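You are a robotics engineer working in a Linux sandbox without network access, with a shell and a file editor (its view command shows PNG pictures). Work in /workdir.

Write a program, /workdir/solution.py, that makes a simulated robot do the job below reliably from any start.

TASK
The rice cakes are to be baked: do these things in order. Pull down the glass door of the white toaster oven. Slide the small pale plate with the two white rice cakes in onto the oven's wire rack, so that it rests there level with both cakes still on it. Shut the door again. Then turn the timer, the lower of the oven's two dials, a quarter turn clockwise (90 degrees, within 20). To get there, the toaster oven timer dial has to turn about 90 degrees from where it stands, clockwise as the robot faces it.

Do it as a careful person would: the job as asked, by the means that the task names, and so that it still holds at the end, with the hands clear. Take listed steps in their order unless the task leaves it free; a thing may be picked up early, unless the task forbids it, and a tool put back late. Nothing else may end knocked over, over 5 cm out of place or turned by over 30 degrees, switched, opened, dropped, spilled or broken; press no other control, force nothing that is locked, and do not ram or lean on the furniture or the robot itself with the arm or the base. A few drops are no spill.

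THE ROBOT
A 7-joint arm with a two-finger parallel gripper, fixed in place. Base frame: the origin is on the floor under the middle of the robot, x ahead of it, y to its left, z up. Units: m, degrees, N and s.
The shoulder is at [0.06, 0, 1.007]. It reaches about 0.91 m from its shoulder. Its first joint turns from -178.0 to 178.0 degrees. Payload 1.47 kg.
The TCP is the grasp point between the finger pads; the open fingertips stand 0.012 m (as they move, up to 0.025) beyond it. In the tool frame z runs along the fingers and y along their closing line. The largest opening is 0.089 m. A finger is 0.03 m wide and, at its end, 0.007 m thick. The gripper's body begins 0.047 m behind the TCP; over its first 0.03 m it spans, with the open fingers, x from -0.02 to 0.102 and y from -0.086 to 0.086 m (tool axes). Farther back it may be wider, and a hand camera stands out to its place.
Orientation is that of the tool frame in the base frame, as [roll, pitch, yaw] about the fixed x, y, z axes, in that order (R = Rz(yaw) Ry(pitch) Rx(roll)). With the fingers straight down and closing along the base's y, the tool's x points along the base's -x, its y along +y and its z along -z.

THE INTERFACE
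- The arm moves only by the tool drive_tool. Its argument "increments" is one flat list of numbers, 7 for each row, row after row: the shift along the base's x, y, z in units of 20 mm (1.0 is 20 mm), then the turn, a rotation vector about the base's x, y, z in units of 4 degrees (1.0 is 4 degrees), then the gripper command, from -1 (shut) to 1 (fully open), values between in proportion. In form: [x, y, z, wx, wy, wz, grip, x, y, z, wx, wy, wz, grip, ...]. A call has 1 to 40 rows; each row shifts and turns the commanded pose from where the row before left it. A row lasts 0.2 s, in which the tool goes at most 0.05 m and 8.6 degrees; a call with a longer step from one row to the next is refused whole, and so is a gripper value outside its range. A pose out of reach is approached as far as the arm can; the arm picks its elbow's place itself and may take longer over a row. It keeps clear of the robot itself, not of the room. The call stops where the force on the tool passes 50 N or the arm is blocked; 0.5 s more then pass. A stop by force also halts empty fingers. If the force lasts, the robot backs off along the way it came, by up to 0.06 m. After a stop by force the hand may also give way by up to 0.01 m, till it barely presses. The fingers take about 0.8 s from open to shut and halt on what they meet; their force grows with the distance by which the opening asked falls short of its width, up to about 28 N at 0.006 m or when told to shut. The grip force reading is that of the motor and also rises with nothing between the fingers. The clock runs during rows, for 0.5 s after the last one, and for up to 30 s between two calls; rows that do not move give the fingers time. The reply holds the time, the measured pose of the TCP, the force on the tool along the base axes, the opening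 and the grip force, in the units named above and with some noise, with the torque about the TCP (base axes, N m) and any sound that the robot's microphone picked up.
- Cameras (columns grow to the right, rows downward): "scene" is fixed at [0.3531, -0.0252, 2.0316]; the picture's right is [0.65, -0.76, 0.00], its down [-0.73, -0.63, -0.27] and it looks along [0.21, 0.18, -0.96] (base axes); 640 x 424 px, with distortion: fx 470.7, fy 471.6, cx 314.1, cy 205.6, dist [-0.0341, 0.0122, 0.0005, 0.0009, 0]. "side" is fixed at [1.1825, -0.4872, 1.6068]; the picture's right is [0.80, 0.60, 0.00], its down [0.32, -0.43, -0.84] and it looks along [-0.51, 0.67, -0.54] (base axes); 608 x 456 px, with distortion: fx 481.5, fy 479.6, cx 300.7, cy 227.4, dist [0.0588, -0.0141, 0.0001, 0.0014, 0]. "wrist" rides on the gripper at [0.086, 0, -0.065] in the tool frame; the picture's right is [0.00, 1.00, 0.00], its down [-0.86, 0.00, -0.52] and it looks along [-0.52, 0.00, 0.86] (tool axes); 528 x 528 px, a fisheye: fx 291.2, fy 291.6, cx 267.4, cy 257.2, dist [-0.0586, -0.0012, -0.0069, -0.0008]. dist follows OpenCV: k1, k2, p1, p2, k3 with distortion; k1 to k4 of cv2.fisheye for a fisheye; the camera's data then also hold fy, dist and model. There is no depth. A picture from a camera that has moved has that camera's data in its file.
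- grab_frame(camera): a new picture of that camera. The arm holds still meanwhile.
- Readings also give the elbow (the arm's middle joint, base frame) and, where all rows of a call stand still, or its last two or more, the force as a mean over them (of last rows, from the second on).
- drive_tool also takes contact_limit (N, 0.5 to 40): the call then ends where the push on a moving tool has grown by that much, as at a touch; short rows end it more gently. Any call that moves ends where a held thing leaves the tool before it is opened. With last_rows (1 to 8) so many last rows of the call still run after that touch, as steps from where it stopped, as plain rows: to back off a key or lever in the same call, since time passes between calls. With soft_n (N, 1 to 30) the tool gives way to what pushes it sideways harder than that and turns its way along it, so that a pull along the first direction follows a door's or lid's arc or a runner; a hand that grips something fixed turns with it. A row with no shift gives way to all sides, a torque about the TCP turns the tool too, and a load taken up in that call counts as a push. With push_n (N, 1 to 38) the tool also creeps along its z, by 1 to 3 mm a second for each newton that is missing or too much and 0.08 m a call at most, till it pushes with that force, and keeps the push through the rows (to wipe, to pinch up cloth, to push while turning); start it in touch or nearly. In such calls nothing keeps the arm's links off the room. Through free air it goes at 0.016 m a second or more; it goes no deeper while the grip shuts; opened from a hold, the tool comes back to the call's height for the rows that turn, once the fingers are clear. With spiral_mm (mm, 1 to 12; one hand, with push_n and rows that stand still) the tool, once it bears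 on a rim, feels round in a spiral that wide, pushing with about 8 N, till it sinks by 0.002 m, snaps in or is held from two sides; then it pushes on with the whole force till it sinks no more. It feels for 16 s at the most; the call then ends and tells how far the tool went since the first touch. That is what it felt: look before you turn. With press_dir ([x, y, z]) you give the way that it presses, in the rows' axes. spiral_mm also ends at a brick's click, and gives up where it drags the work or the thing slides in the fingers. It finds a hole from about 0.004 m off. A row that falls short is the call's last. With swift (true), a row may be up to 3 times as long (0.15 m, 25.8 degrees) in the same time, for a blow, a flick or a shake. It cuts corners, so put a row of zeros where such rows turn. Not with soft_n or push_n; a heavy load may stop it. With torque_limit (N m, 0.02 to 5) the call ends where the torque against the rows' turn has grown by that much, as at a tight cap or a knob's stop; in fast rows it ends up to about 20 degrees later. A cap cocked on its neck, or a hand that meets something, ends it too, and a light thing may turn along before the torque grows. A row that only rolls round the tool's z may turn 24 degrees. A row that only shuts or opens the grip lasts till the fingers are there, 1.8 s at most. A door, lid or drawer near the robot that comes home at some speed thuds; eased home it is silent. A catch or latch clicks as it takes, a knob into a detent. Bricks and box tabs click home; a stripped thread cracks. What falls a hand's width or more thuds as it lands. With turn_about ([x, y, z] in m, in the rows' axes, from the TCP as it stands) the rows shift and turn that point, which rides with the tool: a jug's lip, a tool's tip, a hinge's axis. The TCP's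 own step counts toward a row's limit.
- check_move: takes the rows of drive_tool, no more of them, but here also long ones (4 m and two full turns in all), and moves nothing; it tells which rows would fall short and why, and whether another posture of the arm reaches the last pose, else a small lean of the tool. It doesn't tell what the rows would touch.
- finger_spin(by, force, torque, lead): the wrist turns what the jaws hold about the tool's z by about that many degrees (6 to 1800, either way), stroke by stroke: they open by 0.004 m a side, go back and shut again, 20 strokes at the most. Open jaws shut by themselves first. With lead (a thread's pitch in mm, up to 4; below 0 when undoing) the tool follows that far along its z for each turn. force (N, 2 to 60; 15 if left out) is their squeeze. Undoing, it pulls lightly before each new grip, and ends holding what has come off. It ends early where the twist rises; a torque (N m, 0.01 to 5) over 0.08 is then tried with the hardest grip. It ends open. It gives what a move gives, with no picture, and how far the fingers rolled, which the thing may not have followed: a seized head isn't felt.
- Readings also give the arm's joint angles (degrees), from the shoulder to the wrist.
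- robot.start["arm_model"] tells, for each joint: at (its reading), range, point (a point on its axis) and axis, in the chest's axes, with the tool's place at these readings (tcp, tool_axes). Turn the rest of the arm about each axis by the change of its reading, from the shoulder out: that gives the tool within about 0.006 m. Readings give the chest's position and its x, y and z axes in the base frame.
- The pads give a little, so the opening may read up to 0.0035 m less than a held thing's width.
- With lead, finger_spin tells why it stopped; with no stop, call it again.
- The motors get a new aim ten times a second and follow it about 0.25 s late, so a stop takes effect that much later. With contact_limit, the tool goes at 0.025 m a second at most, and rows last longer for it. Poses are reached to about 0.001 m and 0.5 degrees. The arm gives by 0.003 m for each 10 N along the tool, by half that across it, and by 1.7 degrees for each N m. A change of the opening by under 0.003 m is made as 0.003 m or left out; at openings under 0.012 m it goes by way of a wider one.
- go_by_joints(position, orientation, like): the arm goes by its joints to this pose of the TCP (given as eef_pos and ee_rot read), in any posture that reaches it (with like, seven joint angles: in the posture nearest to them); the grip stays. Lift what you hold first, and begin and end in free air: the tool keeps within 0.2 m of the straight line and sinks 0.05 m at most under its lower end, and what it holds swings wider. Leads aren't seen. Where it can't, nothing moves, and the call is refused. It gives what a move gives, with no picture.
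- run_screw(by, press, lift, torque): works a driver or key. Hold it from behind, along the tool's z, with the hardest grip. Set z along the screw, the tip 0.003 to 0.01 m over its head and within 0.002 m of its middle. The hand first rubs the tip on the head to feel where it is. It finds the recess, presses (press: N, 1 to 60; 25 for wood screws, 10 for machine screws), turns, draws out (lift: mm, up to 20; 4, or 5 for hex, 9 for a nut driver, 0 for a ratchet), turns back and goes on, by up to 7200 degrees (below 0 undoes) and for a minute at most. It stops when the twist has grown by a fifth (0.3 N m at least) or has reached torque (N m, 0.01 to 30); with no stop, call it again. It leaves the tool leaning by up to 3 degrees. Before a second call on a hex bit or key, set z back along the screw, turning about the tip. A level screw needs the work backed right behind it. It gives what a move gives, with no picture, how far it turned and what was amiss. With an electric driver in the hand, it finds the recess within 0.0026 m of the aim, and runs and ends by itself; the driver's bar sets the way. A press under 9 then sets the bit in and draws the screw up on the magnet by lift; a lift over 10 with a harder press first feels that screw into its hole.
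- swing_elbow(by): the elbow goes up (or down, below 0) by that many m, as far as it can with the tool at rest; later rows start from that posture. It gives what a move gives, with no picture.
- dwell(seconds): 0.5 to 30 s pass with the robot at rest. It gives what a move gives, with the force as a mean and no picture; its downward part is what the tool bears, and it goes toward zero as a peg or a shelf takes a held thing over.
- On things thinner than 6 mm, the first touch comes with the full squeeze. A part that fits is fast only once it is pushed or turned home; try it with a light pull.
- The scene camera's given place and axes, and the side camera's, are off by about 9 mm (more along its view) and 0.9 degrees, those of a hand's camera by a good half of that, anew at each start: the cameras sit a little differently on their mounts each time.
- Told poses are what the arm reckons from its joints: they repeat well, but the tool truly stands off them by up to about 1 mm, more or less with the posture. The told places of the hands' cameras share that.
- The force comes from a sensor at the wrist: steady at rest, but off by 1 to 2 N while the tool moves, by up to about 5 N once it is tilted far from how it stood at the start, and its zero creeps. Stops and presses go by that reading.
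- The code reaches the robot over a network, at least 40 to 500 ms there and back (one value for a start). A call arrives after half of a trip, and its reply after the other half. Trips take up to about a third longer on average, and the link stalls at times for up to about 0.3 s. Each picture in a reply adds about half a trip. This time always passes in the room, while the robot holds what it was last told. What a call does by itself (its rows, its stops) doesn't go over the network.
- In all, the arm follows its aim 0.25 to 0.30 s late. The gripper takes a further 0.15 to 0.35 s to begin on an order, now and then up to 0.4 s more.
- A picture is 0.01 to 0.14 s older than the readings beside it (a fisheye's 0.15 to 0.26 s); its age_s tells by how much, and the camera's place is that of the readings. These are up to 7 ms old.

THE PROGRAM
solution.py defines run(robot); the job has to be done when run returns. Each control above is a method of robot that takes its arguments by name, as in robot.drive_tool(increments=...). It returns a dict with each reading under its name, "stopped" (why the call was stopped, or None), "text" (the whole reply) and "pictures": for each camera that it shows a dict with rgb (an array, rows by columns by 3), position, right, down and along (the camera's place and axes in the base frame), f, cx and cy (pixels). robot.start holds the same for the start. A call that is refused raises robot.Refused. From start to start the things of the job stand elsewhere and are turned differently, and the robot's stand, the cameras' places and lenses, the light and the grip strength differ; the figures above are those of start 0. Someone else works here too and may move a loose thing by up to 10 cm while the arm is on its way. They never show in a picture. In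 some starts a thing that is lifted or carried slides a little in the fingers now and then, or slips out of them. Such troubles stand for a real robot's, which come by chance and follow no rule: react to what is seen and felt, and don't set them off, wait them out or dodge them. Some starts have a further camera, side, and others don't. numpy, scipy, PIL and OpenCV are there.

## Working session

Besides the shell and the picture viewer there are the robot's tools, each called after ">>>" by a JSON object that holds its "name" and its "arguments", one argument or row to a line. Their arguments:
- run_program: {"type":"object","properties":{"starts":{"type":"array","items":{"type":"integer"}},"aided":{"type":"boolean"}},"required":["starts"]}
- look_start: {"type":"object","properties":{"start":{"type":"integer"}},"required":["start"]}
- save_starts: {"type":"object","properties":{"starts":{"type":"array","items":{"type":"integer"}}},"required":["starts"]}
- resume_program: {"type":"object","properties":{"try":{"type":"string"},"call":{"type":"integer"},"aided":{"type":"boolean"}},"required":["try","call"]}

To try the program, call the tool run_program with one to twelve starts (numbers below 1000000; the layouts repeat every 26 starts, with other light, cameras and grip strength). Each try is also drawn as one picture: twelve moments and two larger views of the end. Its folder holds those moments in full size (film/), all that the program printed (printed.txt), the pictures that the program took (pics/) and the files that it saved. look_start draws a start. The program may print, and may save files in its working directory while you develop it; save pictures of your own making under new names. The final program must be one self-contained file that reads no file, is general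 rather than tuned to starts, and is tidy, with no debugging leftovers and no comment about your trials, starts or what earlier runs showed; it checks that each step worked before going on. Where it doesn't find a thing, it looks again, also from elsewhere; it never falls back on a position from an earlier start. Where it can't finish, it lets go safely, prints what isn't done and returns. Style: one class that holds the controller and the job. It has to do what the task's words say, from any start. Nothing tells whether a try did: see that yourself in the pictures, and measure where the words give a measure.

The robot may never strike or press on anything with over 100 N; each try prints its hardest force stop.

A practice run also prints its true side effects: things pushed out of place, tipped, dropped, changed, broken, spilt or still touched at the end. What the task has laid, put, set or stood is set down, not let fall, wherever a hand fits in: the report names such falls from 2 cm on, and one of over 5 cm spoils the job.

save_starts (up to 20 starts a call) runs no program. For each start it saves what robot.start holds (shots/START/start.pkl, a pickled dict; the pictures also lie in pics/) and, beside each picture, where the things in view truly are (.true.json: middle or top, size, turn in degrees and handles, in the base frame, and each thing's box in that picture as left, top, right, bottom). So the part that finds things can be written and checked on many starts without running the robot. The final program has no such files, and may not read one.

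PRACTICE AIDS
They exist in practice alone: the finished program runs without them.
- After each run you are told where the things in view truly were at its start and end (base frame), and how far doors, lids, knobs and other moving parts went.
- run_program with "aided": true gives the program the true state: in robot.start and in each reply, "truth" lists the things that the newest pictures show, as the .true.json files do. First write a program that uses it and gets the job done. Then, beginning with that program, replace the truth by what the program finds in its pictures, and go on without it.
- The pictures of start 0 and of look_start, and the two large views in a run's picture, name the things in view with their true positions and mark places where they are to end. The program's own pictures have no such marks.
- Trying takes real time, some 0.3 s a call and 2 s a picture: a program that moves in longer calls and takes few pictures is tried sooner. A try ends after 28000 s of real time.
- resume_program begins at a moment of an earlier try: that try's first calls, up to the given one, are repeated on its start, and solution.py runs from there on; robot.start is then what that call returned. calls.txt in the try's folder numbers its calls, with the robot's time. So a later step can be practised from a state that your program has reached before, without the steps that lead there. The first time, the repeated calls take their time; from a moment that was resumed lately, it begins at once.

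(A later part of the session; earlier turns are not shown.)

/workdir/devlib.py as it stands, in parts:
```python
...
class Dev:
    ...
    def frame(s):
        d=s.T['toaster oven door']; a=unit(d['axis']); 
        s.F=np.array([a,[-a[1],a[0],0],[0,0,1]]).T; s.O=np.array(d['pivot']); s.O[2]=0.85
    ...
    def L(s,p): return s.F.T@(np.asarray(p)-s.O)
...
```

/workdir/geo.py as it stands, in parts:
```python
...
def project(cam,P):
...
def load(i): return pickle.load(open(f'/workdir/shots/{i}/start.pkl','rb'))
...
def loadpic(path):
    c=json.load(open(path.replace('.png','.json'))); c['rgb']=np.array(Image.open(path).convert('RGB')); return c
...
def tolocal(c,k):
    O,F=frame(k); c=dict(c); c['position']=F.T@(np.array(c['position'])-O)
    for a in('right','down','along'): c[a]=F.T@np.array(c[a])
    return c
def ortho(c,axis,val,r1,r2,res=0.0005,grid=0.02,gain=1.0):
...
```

View /workdir/pics/a.png

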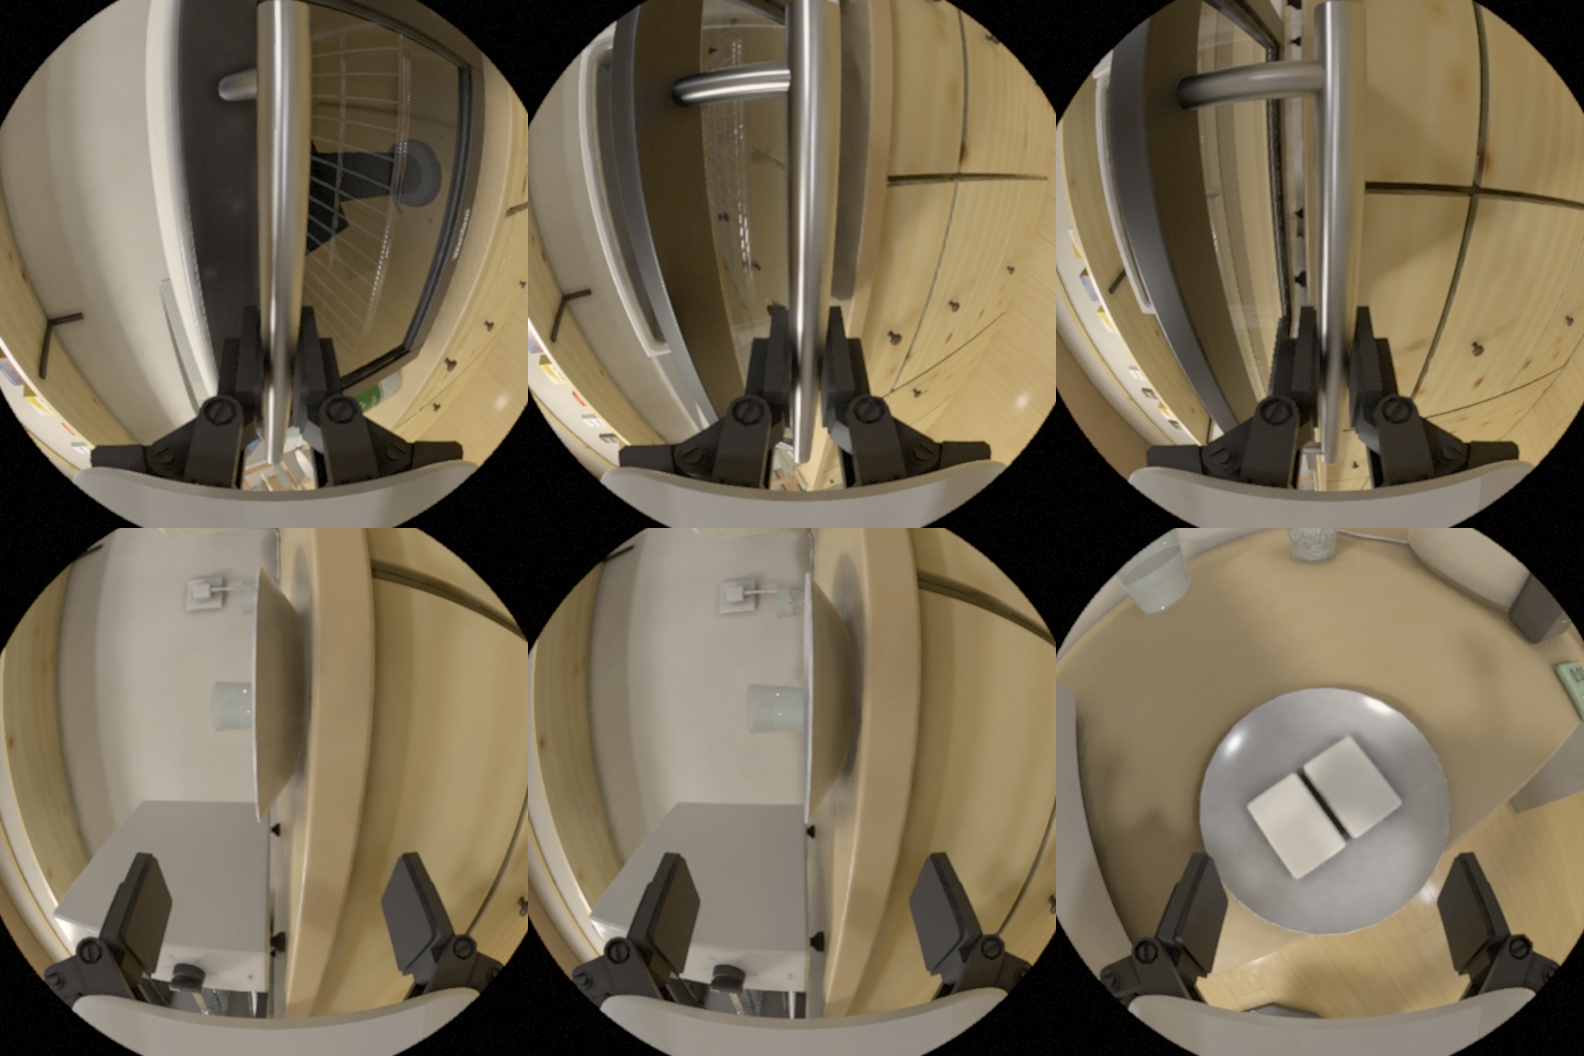

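```bash
cd /workdir; python3 - <<'E'
from geo import *
c=tolocal(loadpic('runs/004_start10/pics/060_wrist.png'),'A')
print(c['position'])
C=np.array([0.402,0.048,0]); v=C-c['position']; v[2]=0; D=np.linalg.norm(v); v/=D; s=np.array([v[1],-v[0],0]); print(D)
# image in (equivalent radius, z): tangent rays to circle of radius r
res=0.00015
r=np.arange(-0.095,0.095,res); z=np.arange(0.035,-0.01,-res); Rr,Z=np.meshgrid(r,z)
al=np.arcsin(Rr/D); L=D*np.cos(al)
P=c['position'][None,None]*[1,1,0]+(L*np.cos(al))[...,None]*v+(L*np.sin(al))[...,None]*s+Z[...,None]*np.array([0,0,1])
uv=project(c,P.reshape(-1,3)).reshape(Rr.shape+(2,)).astype(np.float32)
im=cv2.remap(c['rgb'],uv[...,0],uv[...,1],cv2.INTER_CUBIC); im=(255*(im/255.)**0.7).astype('uint8')
I=Image.fromarray(im);Dr=ImageDraw.Draw(I)
for x in np.arange(-0.09,0.091,0.01):
    Dr.text(((x+0.095)/res,0),f'{x*1000:.0f}',fill='yellow')
    for y in np.arange(0,0.031,0.005):
        X,Y=(x+0.095)/res,(0.035-y)/res; Dr.ellipse([X-1,Y-1,X+1,Y+1],fill='red')
b=ortho(tolocal(loadpic('runs/004_start10/pics/065_wrist.png'),'A'),2,0.021,(0.30,0.50),(-0.05,0.15),res=0.0004,grid=0.01)
W=Image.new('RGB',(1270,800));W.paste(I,(0,0));W.paste(b,(0,300));W.paste(Image.open('runs/004_start10/pics/044_side.png'),(520,310));W.save('pics/a.png')
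E
cat > kin.py <<'E'
import numpy as np, pickle
from scipy.spatial.transform import Rotation as Ro
class Arm:
    def __init__(s,st):
        m=st['arm_model']; s.at=np.array(m['at']); s.lo,s.hi=np.array(m['range']).T
        C=np.array(st['chest axes']).T; o=np.array(st['chest position'])
        s.pt=np.array(m['point'])@C.T+o; s.ax=np.array(m['axis'])@C.T; s.ax/=np.linalg.norm(s.ax,axis=1)[:,None]
        s.tcp=C@np.array(m['tcp'])+o; s.R=C@np.array(m['tool_axes']).T
        s.K=np.array([[[0,-a[2],a[1]],[a[2],0,-a[0]],[-a[1],a[0],0]] for a in s.ax]); s.K2=s.K@s.K
    def fk(s,q):
        R=np.eye(3);t=np.zeros(3);P=[];A=[]
        for i,a in enumerate(np.radians(q-s.at)):
            P.append(R@s.pt[i]+t);A.append(R@s.ax[i])
            Q=np.eye(3)+np.sin(a)*s.K[i]+(1-np.cos(a))*s.K2[i]
            t=t+R@(s.pt[i]-Q@s.pt[i]);R=R@Q
        return R@s.tcp+t,R@s.R,np.array(P),np.array(A)
    def ik(s,p,R,q,it=80):
        q=np.array(q,float)
        for _ in range(it):
            t,Q,P,A=s.fk(q); e=np.r_[p-t,0.2*Ro.from_matrix(R@Q.T).as_rotvec()]
            if np.linalg.norm(e)<2e-4: return q,True
            J=np.r_[np.cross(A,t-P).T,0.2*A.T]
            dq=J.T@np.linalg.solve(J@J.T+1e-4*np.eye(6),e); dq*=min(1,0.3/np.abs(dq).max())
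            q=np.clip(q+np.degrees(dq),s.lo,s.hi)
        return q,False
if __name__=='__main__':
    a=Arm(pickle.load(open('shots/0/start.pkl','rb')))
    np.set_printoptions(precision=4,suppress=True)
    print(a.fk(np.array([10.2, -40.0, 16.2, 150.9, 77.0, 24.9, -77.5])))
    print(a.fk(np.array([0, 0,0,0,0,0,0.]))[:3])
    print(a.fk(np.array([130.6, -74.3, -144.2, 163.2, -53.0, -74.3, 28.8]))[2])
E
python3 kin.py
```

```text
[ 0.41302107 -0.14969451  0.012     ]
0.19800146852737294
(array([0.4438, 0.2172, 1.1003]), array([[ 0.35  ,  0.7058,  0.6159],
       [ 0.3499, -0.7084,  0.613 ],
       [ 0.8689,  0.001 , -0.4949]]), array([[ 0.0601,  0.0001,  1.0071],
       [ 0.0601,  0.0001,  1.0071],
       [-0.1252, -0.0333,  1.2315],
       [-0.0898, -0.012 ,  1.2639],
       [ 0.2337,  0.1127,  1.2081],
       [ 0.2337,  0.1127,  1.2081],
       [ 0.3515,  0.1254,  1.1745]]), array([[ 0.    ,  0.    ,  1.    ],
       [-0.1775,  0.9841,  0.    ],
       [-0.6325, -0.1141,  0.7661],
       [-0.3808,  0.9071, -0.1792],
       [ 0.8807,  0.2967, -0.3693],
       [ 0.1889,  0.4949,  0.8482],
       [ 0.6159,  0.613 , -0.4949]]))
(array([-0.0408, -0.    ,  1.8894]), array([[-1.    ,  0.0003,  0.0001],
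       [-0.0003, -1.    , -0.0001],
       [ 0.0001, -0.0001,  1.    ]]), array([[ 0.0601,  0.0001,  1.0071],
       [ 0.0601,  0.0001,  1.0071],
       [ 0.0601,  0.0001,  1.3001],
       [ 0.1126,  0.0002,  1.3001],
       [ 0.0352,  0.0001,  1.6426],
       [ 0.0352,  0.0001,  1.6426],
       [-0.0408,  0.    ,  1.7396]]))
[[ 0.0601  0.0001  1.0071]
 [ 0.0601  0.0001  1.0071]
 [ 0.2438 -0.2139  1.0864]
 [ 0.2746 -0.2027  1.0454]
 [ 0.1847  0.0576  0.8274]
 [ 0.1847  0.0576  0.8274]
 [ 0.3025  0.0805  0.8555]]
```

View /workdir/pics/a.png

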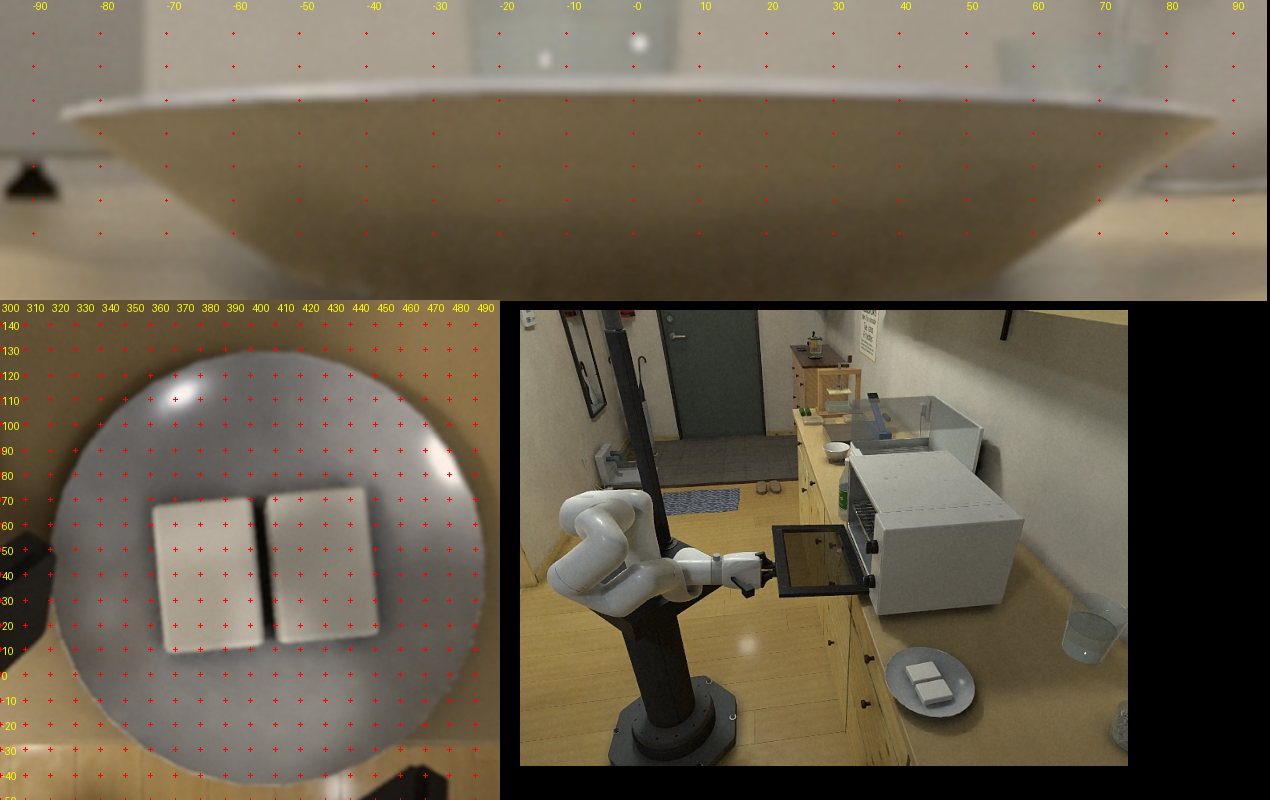

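```bash
cd /workdir; cat > t1.py <<'E'
from kin import *
import re
np.set_printoptions(precision=1,suppress=True,linewidth=200)
a=Arm(pickle.load(open('shots/10/start.pkl','rb')))
def follow(q,p1,R1):
    p0,R0,_,_=a.fk(q); w=Ro.from_matrix(R1@R0.T).as_rotvec()
    for t in np.linspace(0,1,30)[1:]:
        q,ok=a.ik(p0+t*(p1-p0),Ro.from_rotvec(w*t).as_matrix()@R0,q)
    return q
for f in ('runs/004_start10/printed.txt','runs/003_start0/printed.txt'):
    Q=[np.array(eval(m)) for m in re.findall(r"q=\['joint angles: (\[[^\]]*\])",open(f).read())]
    for q0,q1 in zip(Q,Q[1:]):
        if np.abs(q0-q1).max()<3: continue
        p,R,_,_=a.fk(q1); print(q1,follow(q0,p,R)-q1)
E
python3 t1.py
```

```text
[ 93.9 -20.7 -62.9 143.4 -11.  -16.2  79. ] [-0.2  0.1  0.  -0.  -0.8 -0.   0.8]
[ 86.6 -22.8 -56.9 147.5 -11.2 -17.   78.1] [-0.   0.  -0.  -0.  -0.1 -0.   0.1]
[ 78.4 -26.9 -51.2 154.1 -11.8 -18.5  76.4] [-0.   0.  -0.  -0.  -0.1 -0.   0.1]
[ 72.9 -30.7 -49.  160.7 -12.8 -20.2  74.4] [-0.   0.  -0.  -0.  -0.2 -0.   0.2]
[ 71.1 -33.  -51.3 166.8 -14.5 -24.   72. ] [-0.1  0.1  0.  -0.  -0.2 -0.   0.2]
[ 72.5 -32.6 -59.5 171.4 -21.6 -29.7  71.8] [ 1.1 -1.3  0.   0.2  3.4  0.4 -3. ]
[ 93.4 -28.6 -86.2 174.8 -26.9 -48.9  66.4] [-0.1 -0.4  0.2  0.1  0.4  0.2 -0.5]
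[ 117.6  -42.5 -116.3  175.1  -30.   -63.1   48.5] [-0.3 -0.3  0.3  0.1  0.2  0.2 -0.4]
[ 126.5  -59.1 -132.9  171.4  -40.   -70.9   35.3] [ 0.  0. -0.  0.  0. -0.  0.]
[ 129.7  -70.4 -142.1  165.5  -51.5  -73.9   30.6] [ 0.  0. -0.  0.  0. -0.  0.]
[ 130.6  -74.1 -144.2  163.3  -53.   -74.3   28.9] [ 0.5  0.3 -0.2 -0.1  0.  -0.4  0.4]
[ 126.9  -72.  -149.1  166.5  -59.   -73.7   29.2] [ 0.7  0.3 -0.2 -0.1  0.1 -0.6  0.4]
[ 131.5  -71.2 -127.2  166.1  -34.4  -77.7   -4.5] [ 9.   9.  -5.6 -1.5 -0.7 -6.3 10.8]
[ 119.   -58.7 -105.8  167.2  -15.8  -60.2   13.6] [ 0.  -0.1  0.   0.   0.  -0.  -0.1]
[ 115.5 -112.7  -94.7  102.   -22.7   -2.9   -0.7] [  0.2  -3.3   0.   -2.4 -19.5   1.9  16.2]
[ 158.8  -49.9 -147.3   74.1  -25.9   18.9   -1.7] [ -4.5  -2.9   7.5  -1.1 -11.9   2.4   6.6]
[  38.5   -1.5   -9.9   70.4   -0.3  111.1 -151.5] [ 0.4 -0.  -0.4  0.  -0.  -0.   0. ]
[ 10.3 -39.8  15.9 150.9  76.6  25.  -77.1] [ 16.6   1.4 -12.4   1.4 -10.2  -9.4   6. ]
[   3.4   -7.4    5.9  161.6  144.4   79.3 -164.5] [-1.4 -0.   1.4  0.   0.1  0.1  0.1]
[  -3.3   17.9   -1.6  130.4  125.8   70.4 -154.7] [-0. -0.  0.  0.  0. -0. -0.]
[ -6.   12.6  10.6 137.5 156.5  61.5 -80.9] [-0.4  0.   0.4  0.   0.   0.  -0.1]
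[   4.1   21.9    0.4  103.6  109.3   13.8 -117.5] [-0.8  0.   1.  -0.1 -0.  -0.3 -0.2]
[ -6.7  35.1  11.6  98.4 145.1  24.4 -70.3] [ 0.4 -0.1 -0.5  0.1 -0.1  0.1  0.3]
```

```bash
cd /workdir; python3 - <<'E'
from geo import *
W=Image.new('RGB',(1500,500))
for j,(i,c) in enumerate([(6,'scene'),(13,'scene'),(14,'scene')]):
    s=load(i); W.paste(ortho(s['pictures'][c],2,0.74,(-0.3,0.3),(-0.3,0.3),res=0.0012,grid=0.05,gain=1.6),(j*500,0))
W.save('pics/a.png')
E
```

```text
(no output)
```

View /workdir/pics/a.png

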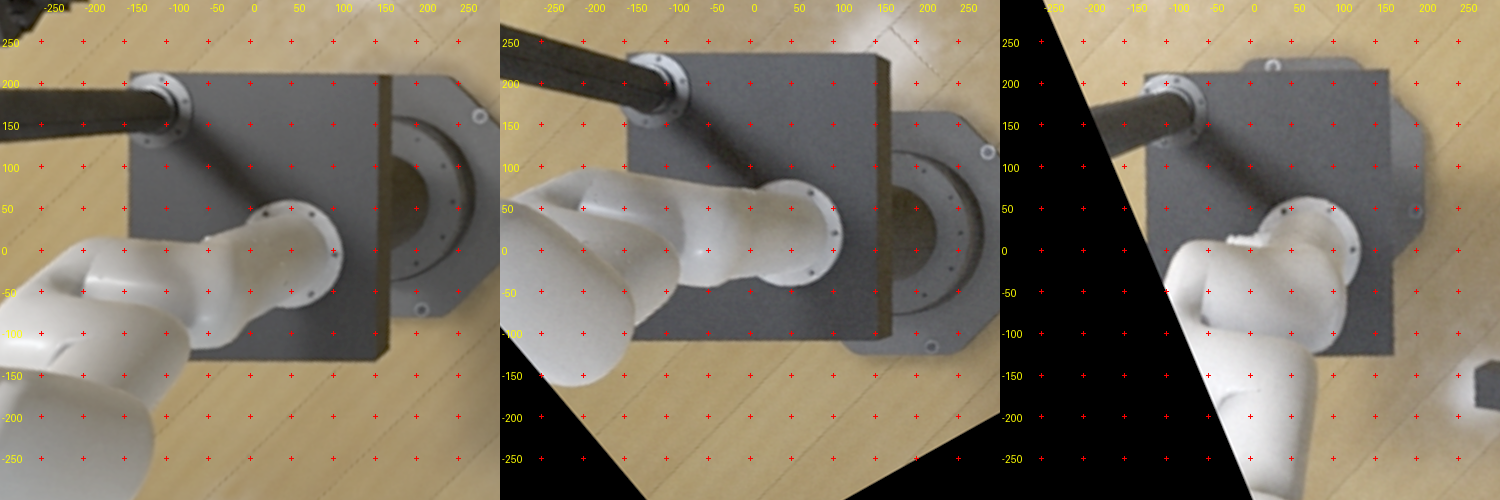

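```bash
cd /workdir; cat > core.py <<'E'
"""Bakes the rice cakes: opens the toaster oven, puts the plate in, shuts it and sets the timer.

The job is worked out in the oven's frame: its origin lies on the counter under the door's hinge,
x runs along the hinge to the right, y into the oven and z up. Units are m, degrees and N.
"""
import cv2
import numpy as np
from scipy import ndimage
from scipy.optimize import least_squares
from scipy.spatial.transform import Rotation

# The oven.
HINGE_Z = 0.022
DOOR_OPEN = 88.0
BAR = np.array([-0.042, -0.044, 0.228])
TIMER = np.array([0.171, 0.0, 0.090])
OVEN_BOX = ((-0.215, -0.05, 0.0), (0.21, 0.32, 0.26))
OPEN_DOOR_BOX = ((-0.215, -0.235, -0.02), (0.13, 0.0, 0.04))
COUNTER_BOX = ((-3.0, -0.055, -1.0), (3.0, 1.0, 0.0))
CLUTTER_BOXES = (((-3.0, -0.02, 0.0), (-0.215, 1.0, 0.35)), ((0.6, -0.02, 0.0), (3.0, 1.0, 0.3)))

# The robot, in its base frame.
FULL_OPENING = 0.089
STAND_BOX = ((-0.14, -0.13, 0.0), (0.165, 0.22, 0.74))
MAST_BOX = ((-0.12, 0.15, 0.0), (-0.07, 0.2, 2.0))


def turn(axis, degrees):
    return Rotation.from_euler(axis, degrees, degrees=True).as_matrix()


def pose(position, rotation=np.eye(3)):
    matrix = np.eye(4)
    matrix[:3, :3], matrix[:3, 3] = rotation, position
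    return matrix


def apply(matrix, points):
    return np.asarray(points, float) @ matrix[:3, :3].T + matrix[:3, 3]


def shifted(matrix, by):
    return pose(matrix[:3, 3] + by, matrix[:3, :3])


def backed(matrix, distance):
    return shifted(matrix, -distance * matrix[:3, 2])


def facing(pitch, yaw=0.0, roll=0.0):
    """Tool axes that point at the oven, pitched down and yawed left; at roll 90 the camera is on the right."""
    level = np.array([[0.0, 1.0, 0.0], [0.0, 0.0, 1.0], [1.0, 0.0, 0.0]])
    return turn("z", yaw) @ turn("x", -pitch) @ level @ turn("z", roll)


def between(start, end):
    """The shift and the rotation vector (degrees) that lead from one pose to another."""
    rotation = Rotation.from_matrix(end[:3, :3] @ start[:3, :3].T)
    return end[:3, 3] - start[:3, 3], rotation.as_rotvec(degrees=True)


def divided(start, path, step, angle):
    """The path in even steps that are no longer than step and angle."""
    poses = []
    for end in path:
        shift, rotation = between(start, end)
        count = int(max(1, np.ceil(max(np.linalg.norm(shift) / step, np.linalg.norm(rotation) / angle) - 1e-6)))
        for part in np.arange(1, count + 1) / count:
            turned = Rotation.from_rotvec(part * rotation, degrees=True).as_matrix()
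            poses.append(pose(start[:3, 3] + part * shift, turned @ start[:3, :3]))
        start = end
    return poses


def box_distance(points, box):
    beyond = np.maximum(np.array(box[0]) - points, points - np.array(box[1]))
    return np.linalg.norm(np.maximum(beyond, 0), axis=-1) + np.minimum(beyond.max(axis=-1), 0)


def segment_distance(points, start, end):
    line = end - start
    part = np.clip(((points - start) * line).sum(-1) / (line * line).sum(-1), 0, 1)
    return np.linalg.norm(points - start - part[..., None] * line, axis=-1)


class Baker:
    def __init__(self, robot):
        self.robot = robot
        self.random = np.random.default_rng(0)
        self.grip = 1.0
        self.oven = np.eye(4)
        self.door_is_down = False
        self.read(robot.start)
        self.aim = self.tool
        model = robot.start["arm_model"]
        chest = pose(robot.start["chest position"], np.array(robot.start["chest axes"]).T)
        self.rest_joints = np.array(model["at"])
        self.joint_range = np.array(model["range"]).T
        self.joint_points = apply(chest, model["point"])
        axes = np.array(model["axis"]) @ chest[:3, :3].T
        self.joint_axes = axes / np.linalg.norm(axes, axis=1, keepdims=True)
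        self.rest_tool = chest @ pose(model["tcp"], np.array(model["tool_axes"]).T)

    # ---- Moving ----

    def read(self, reply):
        self.reply = reply
        self.tool = pose(reply["eef_pos"], turn("xyz", reply["ee_rot"]))
        self.joints = np.array(reply["joint angles"], float)

    @property
    def here(self):
        return np.linalg.inv(self.oven) @ self.tool

    @property
    def shoulder(self):
        return apply(np.linalg.inv(self.oven), self.joint_points[0])

    @property
    def force(self):
        return self.oven[:3, :3].T @ self.reply["wrist_force"]

    def rows(self, poses):
        """The increments that lead from the commanded pose through poses of the base frame."""
        increments = []
        for start, end in zip([self.aim] + poses, poses):
            shift, rotation = between(start, end)
            increments += [*(shift / 0.02), *(rotation / 4), self.grip]
        return [float(number) for number in increments]

    def move(self, *path, step=0.035, angle=7.0, settle=0, **options):
        """Drives through the poses. Tells whether it got through without being stopped."""
        poses = divided(self.aim, [self.oven @ goal for goal in path], step, angle)
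        poses += poses[-1:] * settle
        for first in range(0, len(poses), 40):
            part = poses[first:first + 40]
            self.read(self.robot.drive_tool(increments=self.rows(part), **options))
            fell_short = np.linalg.norm(between(self.tool, part[-1])[0]) > 0.015
            if self.reply["stopped"] or fell_short:
                self.aim = self.tool
                return False
            self.aim = part[-1]
        return True

    def travel(self, *path, **options):
        if not self.move(*path, **options):
            raise RuntimeError("the arm did not get through: %s" % (self.reply["stopped"] or "out of reach"))

    def jaws(self, opening):
        self.grip = float(np.clip(2 * opening / FULL_OPENING - 1, -1, 1))
        self.read(self.robot.drive_tool(increments=[0.0] * 6 + [self.grip]))
        return self.reply["opening"]

    # ---- Choosing the arm's posture ----

    def kinematics(self, joints):
        """For each row of joint angles: the tool's pose, and a point on each joint's axis and that axis."""
        count = len(joints)
        rotation, shift = np.tile(np.eye(3), (count, 1, 1)), np.zeros((count, 3))
        points, axes = [], []
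        for point, axis, angles in zip(self.joint_points, self.joint_axes, np.radians(joints - self.rest_joints).T):
            points.append(rotation @ point + shift)
            axes.append(rotation @ axis)
            cross = np.cross(np.eye(3), axis)
            sine, cosine = np.sin(angles)[:, None, None], np.cos(angles)[:, None, None]
            rotation = rotation @ (np.eye(3) + sine * cross + (1 - cosine) * (cross @ cross))
            shift = points[-1] - rotation @ point
        tool = np.tile(np.eye(4), (count, 1, 1))
        tool[:, :3, :3] = rotation @ self.rest_tool[:3, :3]
        tool[:, :3, 3] = rotation @ self.rest_tool[:3, 3] + shift
        return tool, np.stack(points, 1), np.stack(axes, 1)

    def follow(self, joints, goal, rounds):
        """Leads postures to a pose by the least joint motion, as the arm does. Also gives how far they miss it."""
        for _ in range(rounds):
            tool, points, axes = self.kinematics(joints)
            twist = Rotation.from_matrix(goal[:3, :3] @ tool[:, :3, :3].transpose(0, 2, 1)).as_rotvec()
            error = np.hstack([goal[:3, 3] - tool[:, :3, 3], 0.2 * twist])
            columns = np.concatenate([np.cross(axes, tool[:, None, :3, 3] - points), 0.2 * axes], axis=2)
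            normal = columns.transpose(0, 2, 1) @ columns + 3e-5 * np.eye(6)
            change = (columns @ np.linalg.solve(normal, error[..., None]))[..., 0]
            change /= np.maximum(1, np.abs(change).max(axis=1, keepdims=True) / 0.4)
            joints = np.clip(joints + np.degrees(change), *self.joint_range)
        return joints, np.linalg.norm(error, axis=1)

    def leeway(self, joints):
        """How far postures keep from the room, the robot itself and the joints' limits: 1 is ample, 0 is none."""
        tool, points, axes = self.kinematics(joints)
        shoulder, elbow, wrist, flange = (points[:, index] for index in (0, 3, 4, 6))
        forearm = wrist - 0.34 * axes[:, 4]
        hand = [flange + reach * tool[:, :3, 2] for reach in (-0.1, -0.04, 0.03)]
        balls = np.stack([elbow, forearm, (forearm + wrist) / 2, wrist, *hand], 1)
        radii = np.array([0.09, 0.06, 0.07, 0.07, 0.05, 0.045, 0.04])
        room = [OVEN_BOX, COUNTER_BOX, *CLUTTER_BOXES] + [OPEN_DOOR_BOX] * self.door_is_down
        by_oven = apply(np.linalg.inv(self.oven), balls[:, :5])
        gaps = [box_distance(by_oven, box) - radii[:5] for box in room]
        gaps += [box_distance(balls, box) - radii for box in (STAND_BOX, MAST_BOX)]
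        gaps.append(box_distance((shoulder + 2 * elbow)[:, None] / 3, MAST_BOX) - 0.07)
        for end in (shoulder - [0, 0, 0.27], points[:, 2]):
            gaps.append(segment_distance(balls[:, 3:], shoulder[:, None], end[:, None]) - 0.06 - radii[3:])
        limits = np.minimum(joints - self.joint_range[0], self.joint_range[1] - joints) / [20, 20, 20, 12, 20, 20, 20]
        return np.minimum(np.hstack(gaps).min(axis=1) / 0.05, limits.min(axis=1))

    def rate(self, joints, path):
        """The least leeway that each posture meets while the tool follows the path from its first pose on."""
        worst = np.minimum(1, self.leeway(joints))
        for goal in divided(path[0], path[1:], 0.025, 8):
            moved, miss = self.follow(joints, self.oven @ goal, 3)
            calm = 2 - np.abs(moved - joints).max(axis=1) / 18
            worst = np.minimum.reduce([worst, self.leeway(moved), calm, 1.5 - miss / 0.001])
            joints = moved
        return worst

    def postures(self, path):
        """Postures at the path's first pose that suit the whole path, best first, and their leeway."""
        seeds = np.vstack([self.joints, self.random.uniform(*self.joint_range, (300, 7))])
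        joints, miss = self.follow(seeds, self.oven @ path[0], 45)
        joints = joints[(miss < 3e-4) & (self.leeway(joints) > 0)]
        if not len(joints):
            return joints, np.zeros(0)
        leeway = self.rate(joints, path)
        straight = divided(self.tool, [self.oven @ path[0]], 0.02, 360)
        line = np.array([place[:3, 3] for place in [self.tool] + straight])
        for part in np.linspace(0.05, 0.95, 19):
            passing = self.joints + part * (joints - self.joints)
            tip = self.kinematics(passing)[0][:, :3, 3]
            stray = np.linalg.norm(tip[:, None] - line, axis=2).min(axis=1)
            sunk = line[:, 2].min() - tip[:, 2]
            leeway = np.minimum.reduce([leeway, self.leeway(passing) + 0.5, (0.24 - stray) / 0.05, (0.075 - sunk) / 0.03])
        order = np.argsort(np.abs(joints - self.joints).sum(axis=1) / 2000 - leeway)
        return joints[order], leeway[order]

    def take_posture(self, path):
        """Goes by the joints to the path's first pose, in a posture from which the arm can follow all of it."""
        goal = self.oven @ path[0]
        orientation = Rotation.from_matrix(goal[:3, :3]).as_euler("xyz", degrees=True)
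        for attempt in range(3):
            for joints in self.postures(path)[0][:4]:
                try:
                    self.read(self.robot.go_by_joints(position=goal[:3, 3].tolist(), orientation=orientation.tolist(),
                                                      like=joints.tolist()))
                except self.robot.Refused:
                    continue
                self.aim = self.tool if self.reply["stopped"] else goal
                if self.in_reach(path[1:]):
                    return True
                break
        return False

    def in_reach(self, path):
        reply = self.robot.check_move(increments=self.rows([self.oven @ goal for goal in path]))
        return reply["text"].startswith("every row is in reach")

    def hub(self, x, rotation):
        """A pose high in front of the oven, where the arm has room to change its posture."""
        return pose([x, max(-0.2, self.shoulder[1] + 0.38), 0.4], rotation)

    # ---- The door ----

    def bar_pose(self, angle):
        """The tool on the door's bar at this door angle. It takes the bar's far end, which keeps the wrist off the base."""
        side = 1 if self.shoulder[0] < BAR[0] else -1
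        x = BAR[0] + 0.055 * side
        for yaw in (0, 8, 16, 24):
            wrist = np.array([x, -0.27]) + 0.24 * np.array([side * np.sin(np.radians(yaw)), -np.cos(np.radians(yaw))])
            if np.linalg.norm(wrist - self.shoulder[:2]) > 0.3:
                break
        hinge = np.array([0, 0, HINGE_Z])
        place = hinge + turn("x", angle) @ ([x, BAR[1], BAR[2]] - hinge)
        pitch = np.interp(angle, [0, 35, DOOR_OPEN], [32, 32, 6])
        return backed(pose(place, turn("x", -pitch) @ facing(0, side * yaw, -90 * side)), 0.006)

    def door_path(self):
        """From the hub to the shut door's bar, along its arc and back to the hub."""
        shut, down = self.bar_pose(0), self.bar_pose(DOOR_OPEN)
        hub = self.hub(shut[0, 3], shut[:3, :3])
        clear = backed(down, 0.06)
        raised = shifted(clear, [0, 0, 0.1])
        return [hub, backed(shut, 0.07), *map(self.bar_pose, np.linspace(0, DOOR_OPEN, 12)), clear, raised, hub]
E
cat > t2.py <<'E'
from core import *
import pickle,time,geo,sys
np.set_printoptions(precision=1,suppress=True,linewidth=200)
class R: pass
def mk(i,k):
    r=R(); r.start=pickle.load(open(f'shots/{i}/start.pkl','rb')); b=Baker(r); O,F=geo.frame(k); b.oven=pose(O,F); return b
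if __name__=='__main__':
  for i,k in [(0,'A'),(5,'A'),(4,'B'),(6,'C'),(14,'C'),(8,'D'),(18,'D')]:
    b=mk(i,k); t=time.time(); path=b.door_path(); J,L=b.postures(path); print(i,k,b.joints,len(J),(L[:60:6]*100),time.time()-t)
    q=J[:1]; print('   ',q[0])
    for n,(g0,g1) in enumerate(zip(path,path[1:])):
        for g in divided(g0,[g1],0.02,6): q,m=b.follow(q,b.oven@g,3)
        if n in(1,7,13,15): print('   ',q[0],b.leeway(q)*100)
E
python3 t2.py
```

```text
0 A [  45.2  -15.1    0.1   85.7    0.   109.5 -134.7] 115 [   32.4  -104.7  -120.9  -217.8  -591.3  -846.2 -1204.9 -1251.6 -1438.6 -1662.1] 0.3174285888671875
    [  93.3  -70.3  -48.6  120.7  -24.4   55.  -102.4]
    [ 114.7  -65.4  -79.4  122.4  -36.    27.9 -107.7] [252.8]
    [  84.8  -81.9  -87.1  151.1  -44.9   23.1 -121.5] [170.3]
    [  58.2 -107.  -122.3  151.5  -46.6   35.2 -168.5] [32.5]
    [  91.   -67.9  -48.8  120.9  -20.5   53.8 -105.2] [240.7]
5 A [-117.8  -44.8   48.8   78.2   41.5  126.8  129.1] 115 [ -134.3  -254.   -320.7  -355.9  -539.6  -797.3 -1206.  -1251.4 -1440.1 -1670.4] 0.29964494705200195
    [  91.9  -68.7  -48.8  120.8  -22.    54.2 -104.1]
    [ 114.3  -63.4  -79.7  122.7  -32.4   26.8 -110.1] [262.8]
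    [  84.6  -79.9  -86.8  151.5  -41.3   21.7 -124.1] [180.3]
    [  59.1 -105.6 -122.   151.7  -44.6   34.  -169.9] [25.6]
    [  89.9  -66.7  -48.9  121.   -18.6   53.3 -106.6] [246.6]
4 B [-35.7 -18.2   1.6  72.8   0.7 125.4 146.2] 62 [  -361.4   -587.6  -1565.5  -3763.   -7597.  -10404.2 -10446.7 -12614.1 -17152.6 -21809.1] 0.24993181228637695
    [  27.4   52.7 -107.7   92.1   33.8   46.8  109.8]
    [ -1.   59.  -79.8  86.3  43.8  26.2 106.9] [295.]
    [ 27.7  66.9 -80.5 119.3  51.8   7.2 112.9] [255.3]
    [ 49.  113.5 -69.8 126.5  62.9   9.4 148.2] [22.4]
    [  26.2   55.2 -109.2   91.8   37.9   48.3  107.6] [313.9]
6 C [ 84.9 -19.    0.3  84.5   0.2 114.5 -94.8] 54 [  -205.    -240.7  -1352.8  -3871.5  -8237.7  -9326.3 -12970.8 -12971.1 -28437.4] 0.24470257759094238
    [139.1   7.5 -41.1  83.4 124.3 -82.7 -19.5]
    [125.8  25.1 -43.   95.1 128.5 -54.7  -5.4] [-48.4]
    [153.1  22.3 -45.  132.2 114.2 -58.7  40.5] [-136.9]
    [157.8  61.2 -28.3 127.7 124.  -60.9  78.5] [-35.3]
    [150.    9.4 -54.7  82.9 127.3 -80.9 -21.2] [3.6]
14 C [  82.1  -33.6  -32.9   76.9  -23.   129.9 -141.5] 54 [  -214.5   -253.4  -1363.9  -3957.2  -8233.4  -9326.4 -12973.7 -12977.7 -28439.6] 0.244765043258667
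    [139.1   7.5 -41.1  83.3 124.3 -82.7 -19.5]
    [125.8  25.2 -43.   95.  128.5 -54.6  -5.4] [-48.8]
    [153.2  22.3 -45.1 132.2 114.3 -58.6  40.5] [-137.]
    [157.9  61.3 -28.3 127.6 124.  -60.8  78.5] [-34.6]
    [150.    9.4 -54.7  82.9 127.4 -80.8 -21.3] [3.4]
8 D [-77.1 -15.9   1.5  74.8   0.7 121.2 104.7] 101 [   84.2    60.5  -214.6  -539.8  -773.5  -816.6 -1109.1 -1124.9 -2483.7 -4209.1] 0.30196499824523926
    [   7.8  -46.7  -49.4  122.    -9.8   34.3 -103.1]
    [  50.   -42.4  -93.5  115.6   -8.9   10.4 -116. ] [295.2]
    [  24.9  -53.8  -88.7  151.3  -17.7  -11.3 -126.4] [242.8]
    [   9.4  -96.4 -128.9  154.9  -57.8  -11.3 -156.7] [91.6]
    [ 11.2 -49.6 -50.8 121.7 -16.5  35.2 -98.4] [265.6]
18 D [-102.4  -18.5   -0.3   88.7   -0.1  109.9   77.2] 101 [   42.      7.9  -215.8  -510.   -775.8  -882.2 -1107.4 -1121.8 -2499.2 -4200.7] 0.30093932151794434
    [   7.4  -46.4  -49.2  122.    -9.1   34.3 -103.7]
    [  49.9  -42.1  -93.4  115.6   -7.9   10.4 -116.7] [291.3]
    [  24.8  -53.9  -88.4  151.4  -16.7  -11.2 -127.4] [238.]
    [   9.   -96.5 -128.6  155.2  -56.2  -11.  -158.2] [83.9]
    [ 10.7 -49.2 -50.6 121.8 -15.6  35.1 -99.1] [262.6]
```

```bash
cd /workdir; cat > t3.py <<'E'
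from t2 import *
for i,k in [(0,'A'),(4,'B'),(6,'C')]:
    b=mk(i,k); path=b.door_path(); print(k,b.shoulder*100,path[0][:3,3]*100)
    seeds=b.random.uniform(*b.joint_range,(300,7)); J,m=b.follow(seeds,b.oven@path[0],45); print((m<3e-4).sum()); J=J[m<3e-4]
    L0=b.leeway(J); L=b.rate(J,path); o=np.argsort(-L)
    for j in o[:24:2]: print(J[j],round(L0[j],2),round(L[j],2),b.kinematics(J[j:j+1])[1][0,3]*100)
E
python3 t3.py
```

```text
A [-15.8 -59.5  15.7] [  1.5 -20.   40. ]
165
[ -63.8    8.3   61.3   84.5 -127.3  -78.2   22.7] 0.84 0.84 [ 13.1  -4.  129.3]
[ 121.    -7.2 -124.9   84.7 -125.7  -79.1   21.7] 0.79 0.79 [ 13.1  -3.4 129.4]
[ 130.    -5.9 -135.6   85.  -123.6  -80.4   20.6] 0.73 0.73 [ 13.1  -2.8 129.5]
[ -35.2    4.8   27.7   85.3 -121.6  -81.7   19.4] 0.66 0.66 [ 13.2  -2.1 129.5]
[ -16.5    4.3    7.3   85.5 -119.8  -83.    18.4] 0.6 0.6 [ 13.3  -1.4 129.5]
[ -71.6   12.1   73.6   83.7 -132.5  -75.3   25.9] 0.98 0.51 [ 13.2  -5.6 129.1]
[-84.4  72.6 131.7 120.4 -28.1  56.3 -99.8] 2.16 0.36 [ 12.5 -26.4 112.8]
[  -3.     4.2   -7.2   85.7 -118.6  -83.8   17.8] 0.56 0.3 [ 13.3  -1.  129.5]
[-64.9  46.6 116.4  80.  168.5 -65.   68.3] 0.33 0.21 [ 18.6 -15.8 122.5]
[ 97.7 -74.8 -47.8 120.  -31.4  57.7 -97.4] 2.06 0.15 [ 13.5 -26.6 111.8]
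[ -91.2   65.6  131.1  121.2  -16.8   52.9 -107.9] 2.19 0.08 [  9.4 -25.3 115.9]
[ -92.1   64.8  131.1  121.2  -15.3   52.6 -109. ] 2.19 0.02 [  9.1 -25.1 116.3]
B [ 29.  -68.7  15.7] [ -9.7 -20.   40. ]
81
[  27.4   52.7 -107.7   92.1   33.8   46.8  109.8] 3.26 0.23 [ 28.1   5.8 119.7]
[  24.4   59.  -111.5   91.2   43.9   50.9  104.6] 2.95 0.06 [ 30.    5.5 117.4]
[  22.4   62.9 -114.1   90.6   49.8   53.9  101.8] 2.75 0.0 [ 31.1   5.1 115.9]
[ 36.6  15.9 -88.6  92.5 -30.   45.6 147.8] 1.36 -5.88 [ 15.7   0.6 128.8]
[ 32.7   9.3 -79.7  91.6 -40.1  49.2 153.2] 1.09 -6.77 [ 13.6  -1.3 129.4]
[ 23.4   5.6 -67.3  91.  -45.6  51.7 155.9] 0.96 -9.77 [ 12.4  -2.5 129.6]
[   6.6   84.7 -134.6   88.3   81.    76.6   92.7] 1.66 -15.65 [ 35.1  -0.4 107.1]
[   2.3   88.6 -139.9   88.1   87.    82.    92.3] 1.47 -15.65 [ 35.3  -2.2 105.4]
[  1.3   3.3 -42.9  90.7 -49.5  53.8 157.7] 0.87 -31.66 [ 11.6  -3.5 129.7]
[ -1.4   3.2 -40.   90.6 -49.8  53.9 157.8] 0.86 -37.63 [ 11.5  -3.5 129.7]
[-153.7  -55.    71.    91.8   37.6   48.2  107.7] 1.06 -65.16 [ 28.8   5.7 118.9]
[116.7 -94.1 -29.6  93.7 172.7 130.5 125.3] 0.12 -67.94 [ 21.6 -25.3 103.1]
C [  9.2 -54.5  15.7] [ -9.9 -16.5  40. ]
142
[-27.9  -9.9 122.5  82.8 128.2 -80.4 -21.8] 0.01 -1.17 [  1.1   7.6 129.1]
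[139.1   7.5 -41.1  83.4 124.3 -82.7 -19.5] 0.14 -1.47 [  2.4   7.7 129.2]
[ -8.  -78.   47.2 118.5  33.1  61.8  97.8] -0.74 -1.57 [-21.1   7.7 110.3]
[ -5.4 -75.3  47.9 118.9  29.2  60.  100.5] -0.8 -1.58 [-21.    6.5 111.5]
[  1.4 -68.3  49.2 119.7  18.4  56.3 108.3] -0.97 -1.59 [-20.    3.4 114.7]
[-16.4 -17.7 101.4  81.3 139.1 -74.9 -28.8] -0.27 -1.67 [ -2.    7.7 128.3]
[ -93.    -5.9 -162.5   84.3  117.2  -87.5  -15.7] 0.37 -1.87 [  4.8   8.1 129.3]
[106.6   5.7  -4.2  84.  119.5 -85.9 -16.8] 0.33 -1.92 [  4.    7.9 129.3]
[110.6   5.8  -8.6  84.  119.9 -85.6 -17.1] 0.31 -2.08 [  3.9   7.9 129.3]
[116.6   5.9 -15.3  83.9 120.7 -85.1 -17.5] 0.28 -2.13 [  3.6   7.8 129.3]
[-15.1 -23.7  92.3  80.1 148.1 -71.7 -34.9] -0.39 -4.13 [ -4.2   8.2 127.5]
[-15.3 -26.6  88.6  79.6 152.7 -70.4 -38.2] -0.45 -5.34 [ -5.1   8.5 127. ]
```

```bash
cd /workdir; cat > t3.py <<'E'
from t2 import *
def bar(angle,x,yaw,roll,p0=32,p1=6):
    hinge=np.array([0,0,HINGE_Z]); place=hinge+turn('x',angle)@([x,BAR[1],BAR[2]]-hinge)
    return backed(pose(place,turn('x',-np.interp(angle,[0,35,88],[p0,p0,p1]))@facing(0,yaw,roll)),0.006)
for i,k in [(0,'A'),(4,'B'),(6,'C'),(8,'D')]:
    b=mk(i,k); print(k,b.shoulder*100)
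    for x in (-0.097,-0.042,0.013):
      for yaw in (-24,-12,0,12,24):
        out=[]
        for roll in (-90,90):
            shut,down=bar(0,x,yaw,roll),bar(88,x,yaw,roll); clear=backed(down,0.06)
            hub=b.hub(x,shut[:3,:3])
            path=[hub,backed(shut,0.07),*[bar(a,x,yaw,roll) for a in np.linspace(0,88,12)],clear,shifted(clear,[0,0,0.1]),hub]
            seeds=b.random.uniform(*b.joint_range,(300,7)); J,m=b.follow(seeds,b.oven@path[0],45); J=J[m<3e-4]
            L=b.rate(J,path); j=np.argmax(L)
            out.append(f'{L[j]:5.2f} n={(L>0.5).sum():3d} {np.round(J[j]).astype(int)}' if L[j]>0.3 else '')
        if any(out): print(f'  {x:6.3f} {yaw:4d} | {out[0]:52s}| {out[1]}')
E
python3 t3.py
```

```text
A [-15.8 -59.5  15.7]
  -0.097   24 |  0.55 n=  2 [106 -79 -40 131 -45  55 -76]           |  0.75 n=  6 [ 23 -41  -6 130  51  60  35]
  -0.042   12 |  0.45 n=  0 [ 99 -75 -40 129 -50  56 -75]           |  0.63 n=  7 [ 26 -42  -9 131  40  49  41]
  -0.042   24 |  0.60 n=  1 [ -40   -6   33   96 -116  -81   18]    |  1.00 n= 30 [ 24 -36 -14 125  50  64  30]
   0.013    0 |  0.60 n=  1 [ 86 -33 -45  95 163 -50  82]           |  0.81 n=  4 [ 91 -36 -45  96 156 -52 -93]
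   0.013   12 |  1.00 n= 10 [ 93 -72 -44 125 -42  54 -87]           |  1.00 n= 38 [ 20 -35 -12 125  44  55  32]
   0.013   24 |  0.67 n=  5 [ 145   -4 -152   86 -121  -82   19]    |  1.00 n= 51 [  6 -26  -9 117  57  75  21]
B [ 29.  -68.7  15.7]
  -0.097  -24 |  1.00 n= 59 [ -72   50   95   64 -122  123  -21]    | 
  -0.097  -12 |  1.00 n= 45 [ 13  18 -61  80 -38  63 -26]           |  0.31 n=  0 [  22   53 -103   82   19   57  123]
  -0.097    0 |  1.00 n= 46 [ 12   4 -54  91 -48  53 -23]           |  0.39 n=  0 [  33   38 -101   94    8   41  125]
  -0.097   12 |  1.00 n= 34 [-87  -4  40 100 -41  36 -30]           | 
  -0.097   24 |  1.00 n= 18 [-30  -6 -19 107 -34  22 -39]           |  1.00 n=  5 [-46  -6  -4 107 -31  21 138]
  -0.042  -24 |  1.00 n= 57 [  93  -53  -71   79 -123  128  -20]    | 
  -0.042  -12 |  1.00 n= 53 [  75  -46  -69   89 -106  110  -14]    | 
  -0.042    0 |  1.00 n= 38 [-76  -7  28 101 -47  48 -26]           |  0.58 n=  1 [  36   46 -112  102   27   40  108]
  -0.042   12 |  1.00 n= 22 [-48 -10  -3 108 -42  33 -32]           |  1.00 n= 10 [  -2   33  -86   60 -149  -54  -77]
  -0.042   24 |  0.49 n=  0 [-91 -16  33 116   5  17 -72]           |  0.93 n=  3 [-89 -15  31 116   3  17 110]
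   0.013  -24 |  1.00 n= 45 [-20   1 -20  91 -60  78 -19]           | 
   0.013  -12 |  1.00 n= 33 [  54   24 -116  103  -26   47  -38]    |  0.56 n=  1 [  35   49 -115  104   17   45  114]
   0.013    0 |  1.00 n= 38 [ 40 -41 -56 105 -90  83 -15]           |  1.00 n=  5 [  -1   38  -95   60 -152  -60  -75]
   0.013   12 |  1.00 n= 18 [-49 -17  -7 115 -39  30 -39]           |  0.74 n=  1 [  66   27 -133  117   13   24  106]
   0.013   24 |  0.88 n=  1 [  -2   46 -120   87  -93  -70   57]    | 
C [  9.2 -54.5  15.7]
D [ -4.2 -69.4  15.7]
  -0.097  -24 |  1.00 n= 32 [-118   51  135  116  -96   99  -24]    |  1.00 n= 10 [  7   4 -22  84 126 -64 -34]
  -0.097  -12 |  1.00 n= 11 [ 17 -35 -32 120 -68  56 -33]           |  0.82 n=  9 [  54   31 -119   86 -152  -49  -97]
  -0.097    0 |  0.79 n=  2 [  34   46 -130   95 -104  -70   46]    | 
  -0.097   12 |                                                     |  0.77 n=  3 [-107   51  132   97   98  -74  -39]
  -0.097   24 |  0.51 n=  2 [  0 -37 -34 127   0  25 -99]           |  1.00 n=  8 [  92   34 -152  122   69   52   37]
  -0.042  -24 |  1.00 n= 18 [ 12 -33 -30 120 -73  63 -31]           |  0.87 n= 11 [  86   42 -138  126    5   29  101]
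  -0.042  -12 |  0.87 n=  5 [ -6 -33 -25 123 -56  42 -44]           |  0.31 n=  0 [-79 -36  30 128  11  26  89]
  -0.042   12 |  0.39 n=  0 [-18 -34 -24 128  -1  26 -97]           |  0.85 n=  2 [  93   34 -153  123   59   44   43]
  -0.042   24 |  1.00 n=  3 [ 49 -43 -57  87 141 -53 104]           |  1.00 n= 12 [-99 -32  29 120  72  61  31]
   0.013  -24 |  1.00 n=  5 [ -5 -33 -27 122 -67  51 -38]           |  0.63 n=  2 [  92   36 -147  127   -3   25  100]
   0.013    0 |                                                     |  0.79 n=  1 [ 59 -48 -49  95 100 -73 -45]
   0.013   12 |  0.79 n=  4 [ 32 -28 -63  85 159 -48  92]           |  1.00 n= 12 [-106  -35   32  120   68   56   33]
   0.013   24 |  1.00 n= 10 [ 21 -59 -53 120 -35  40 -86]           |  1.00 n= 23 [-106  -28   28  116   71   67   26]
```

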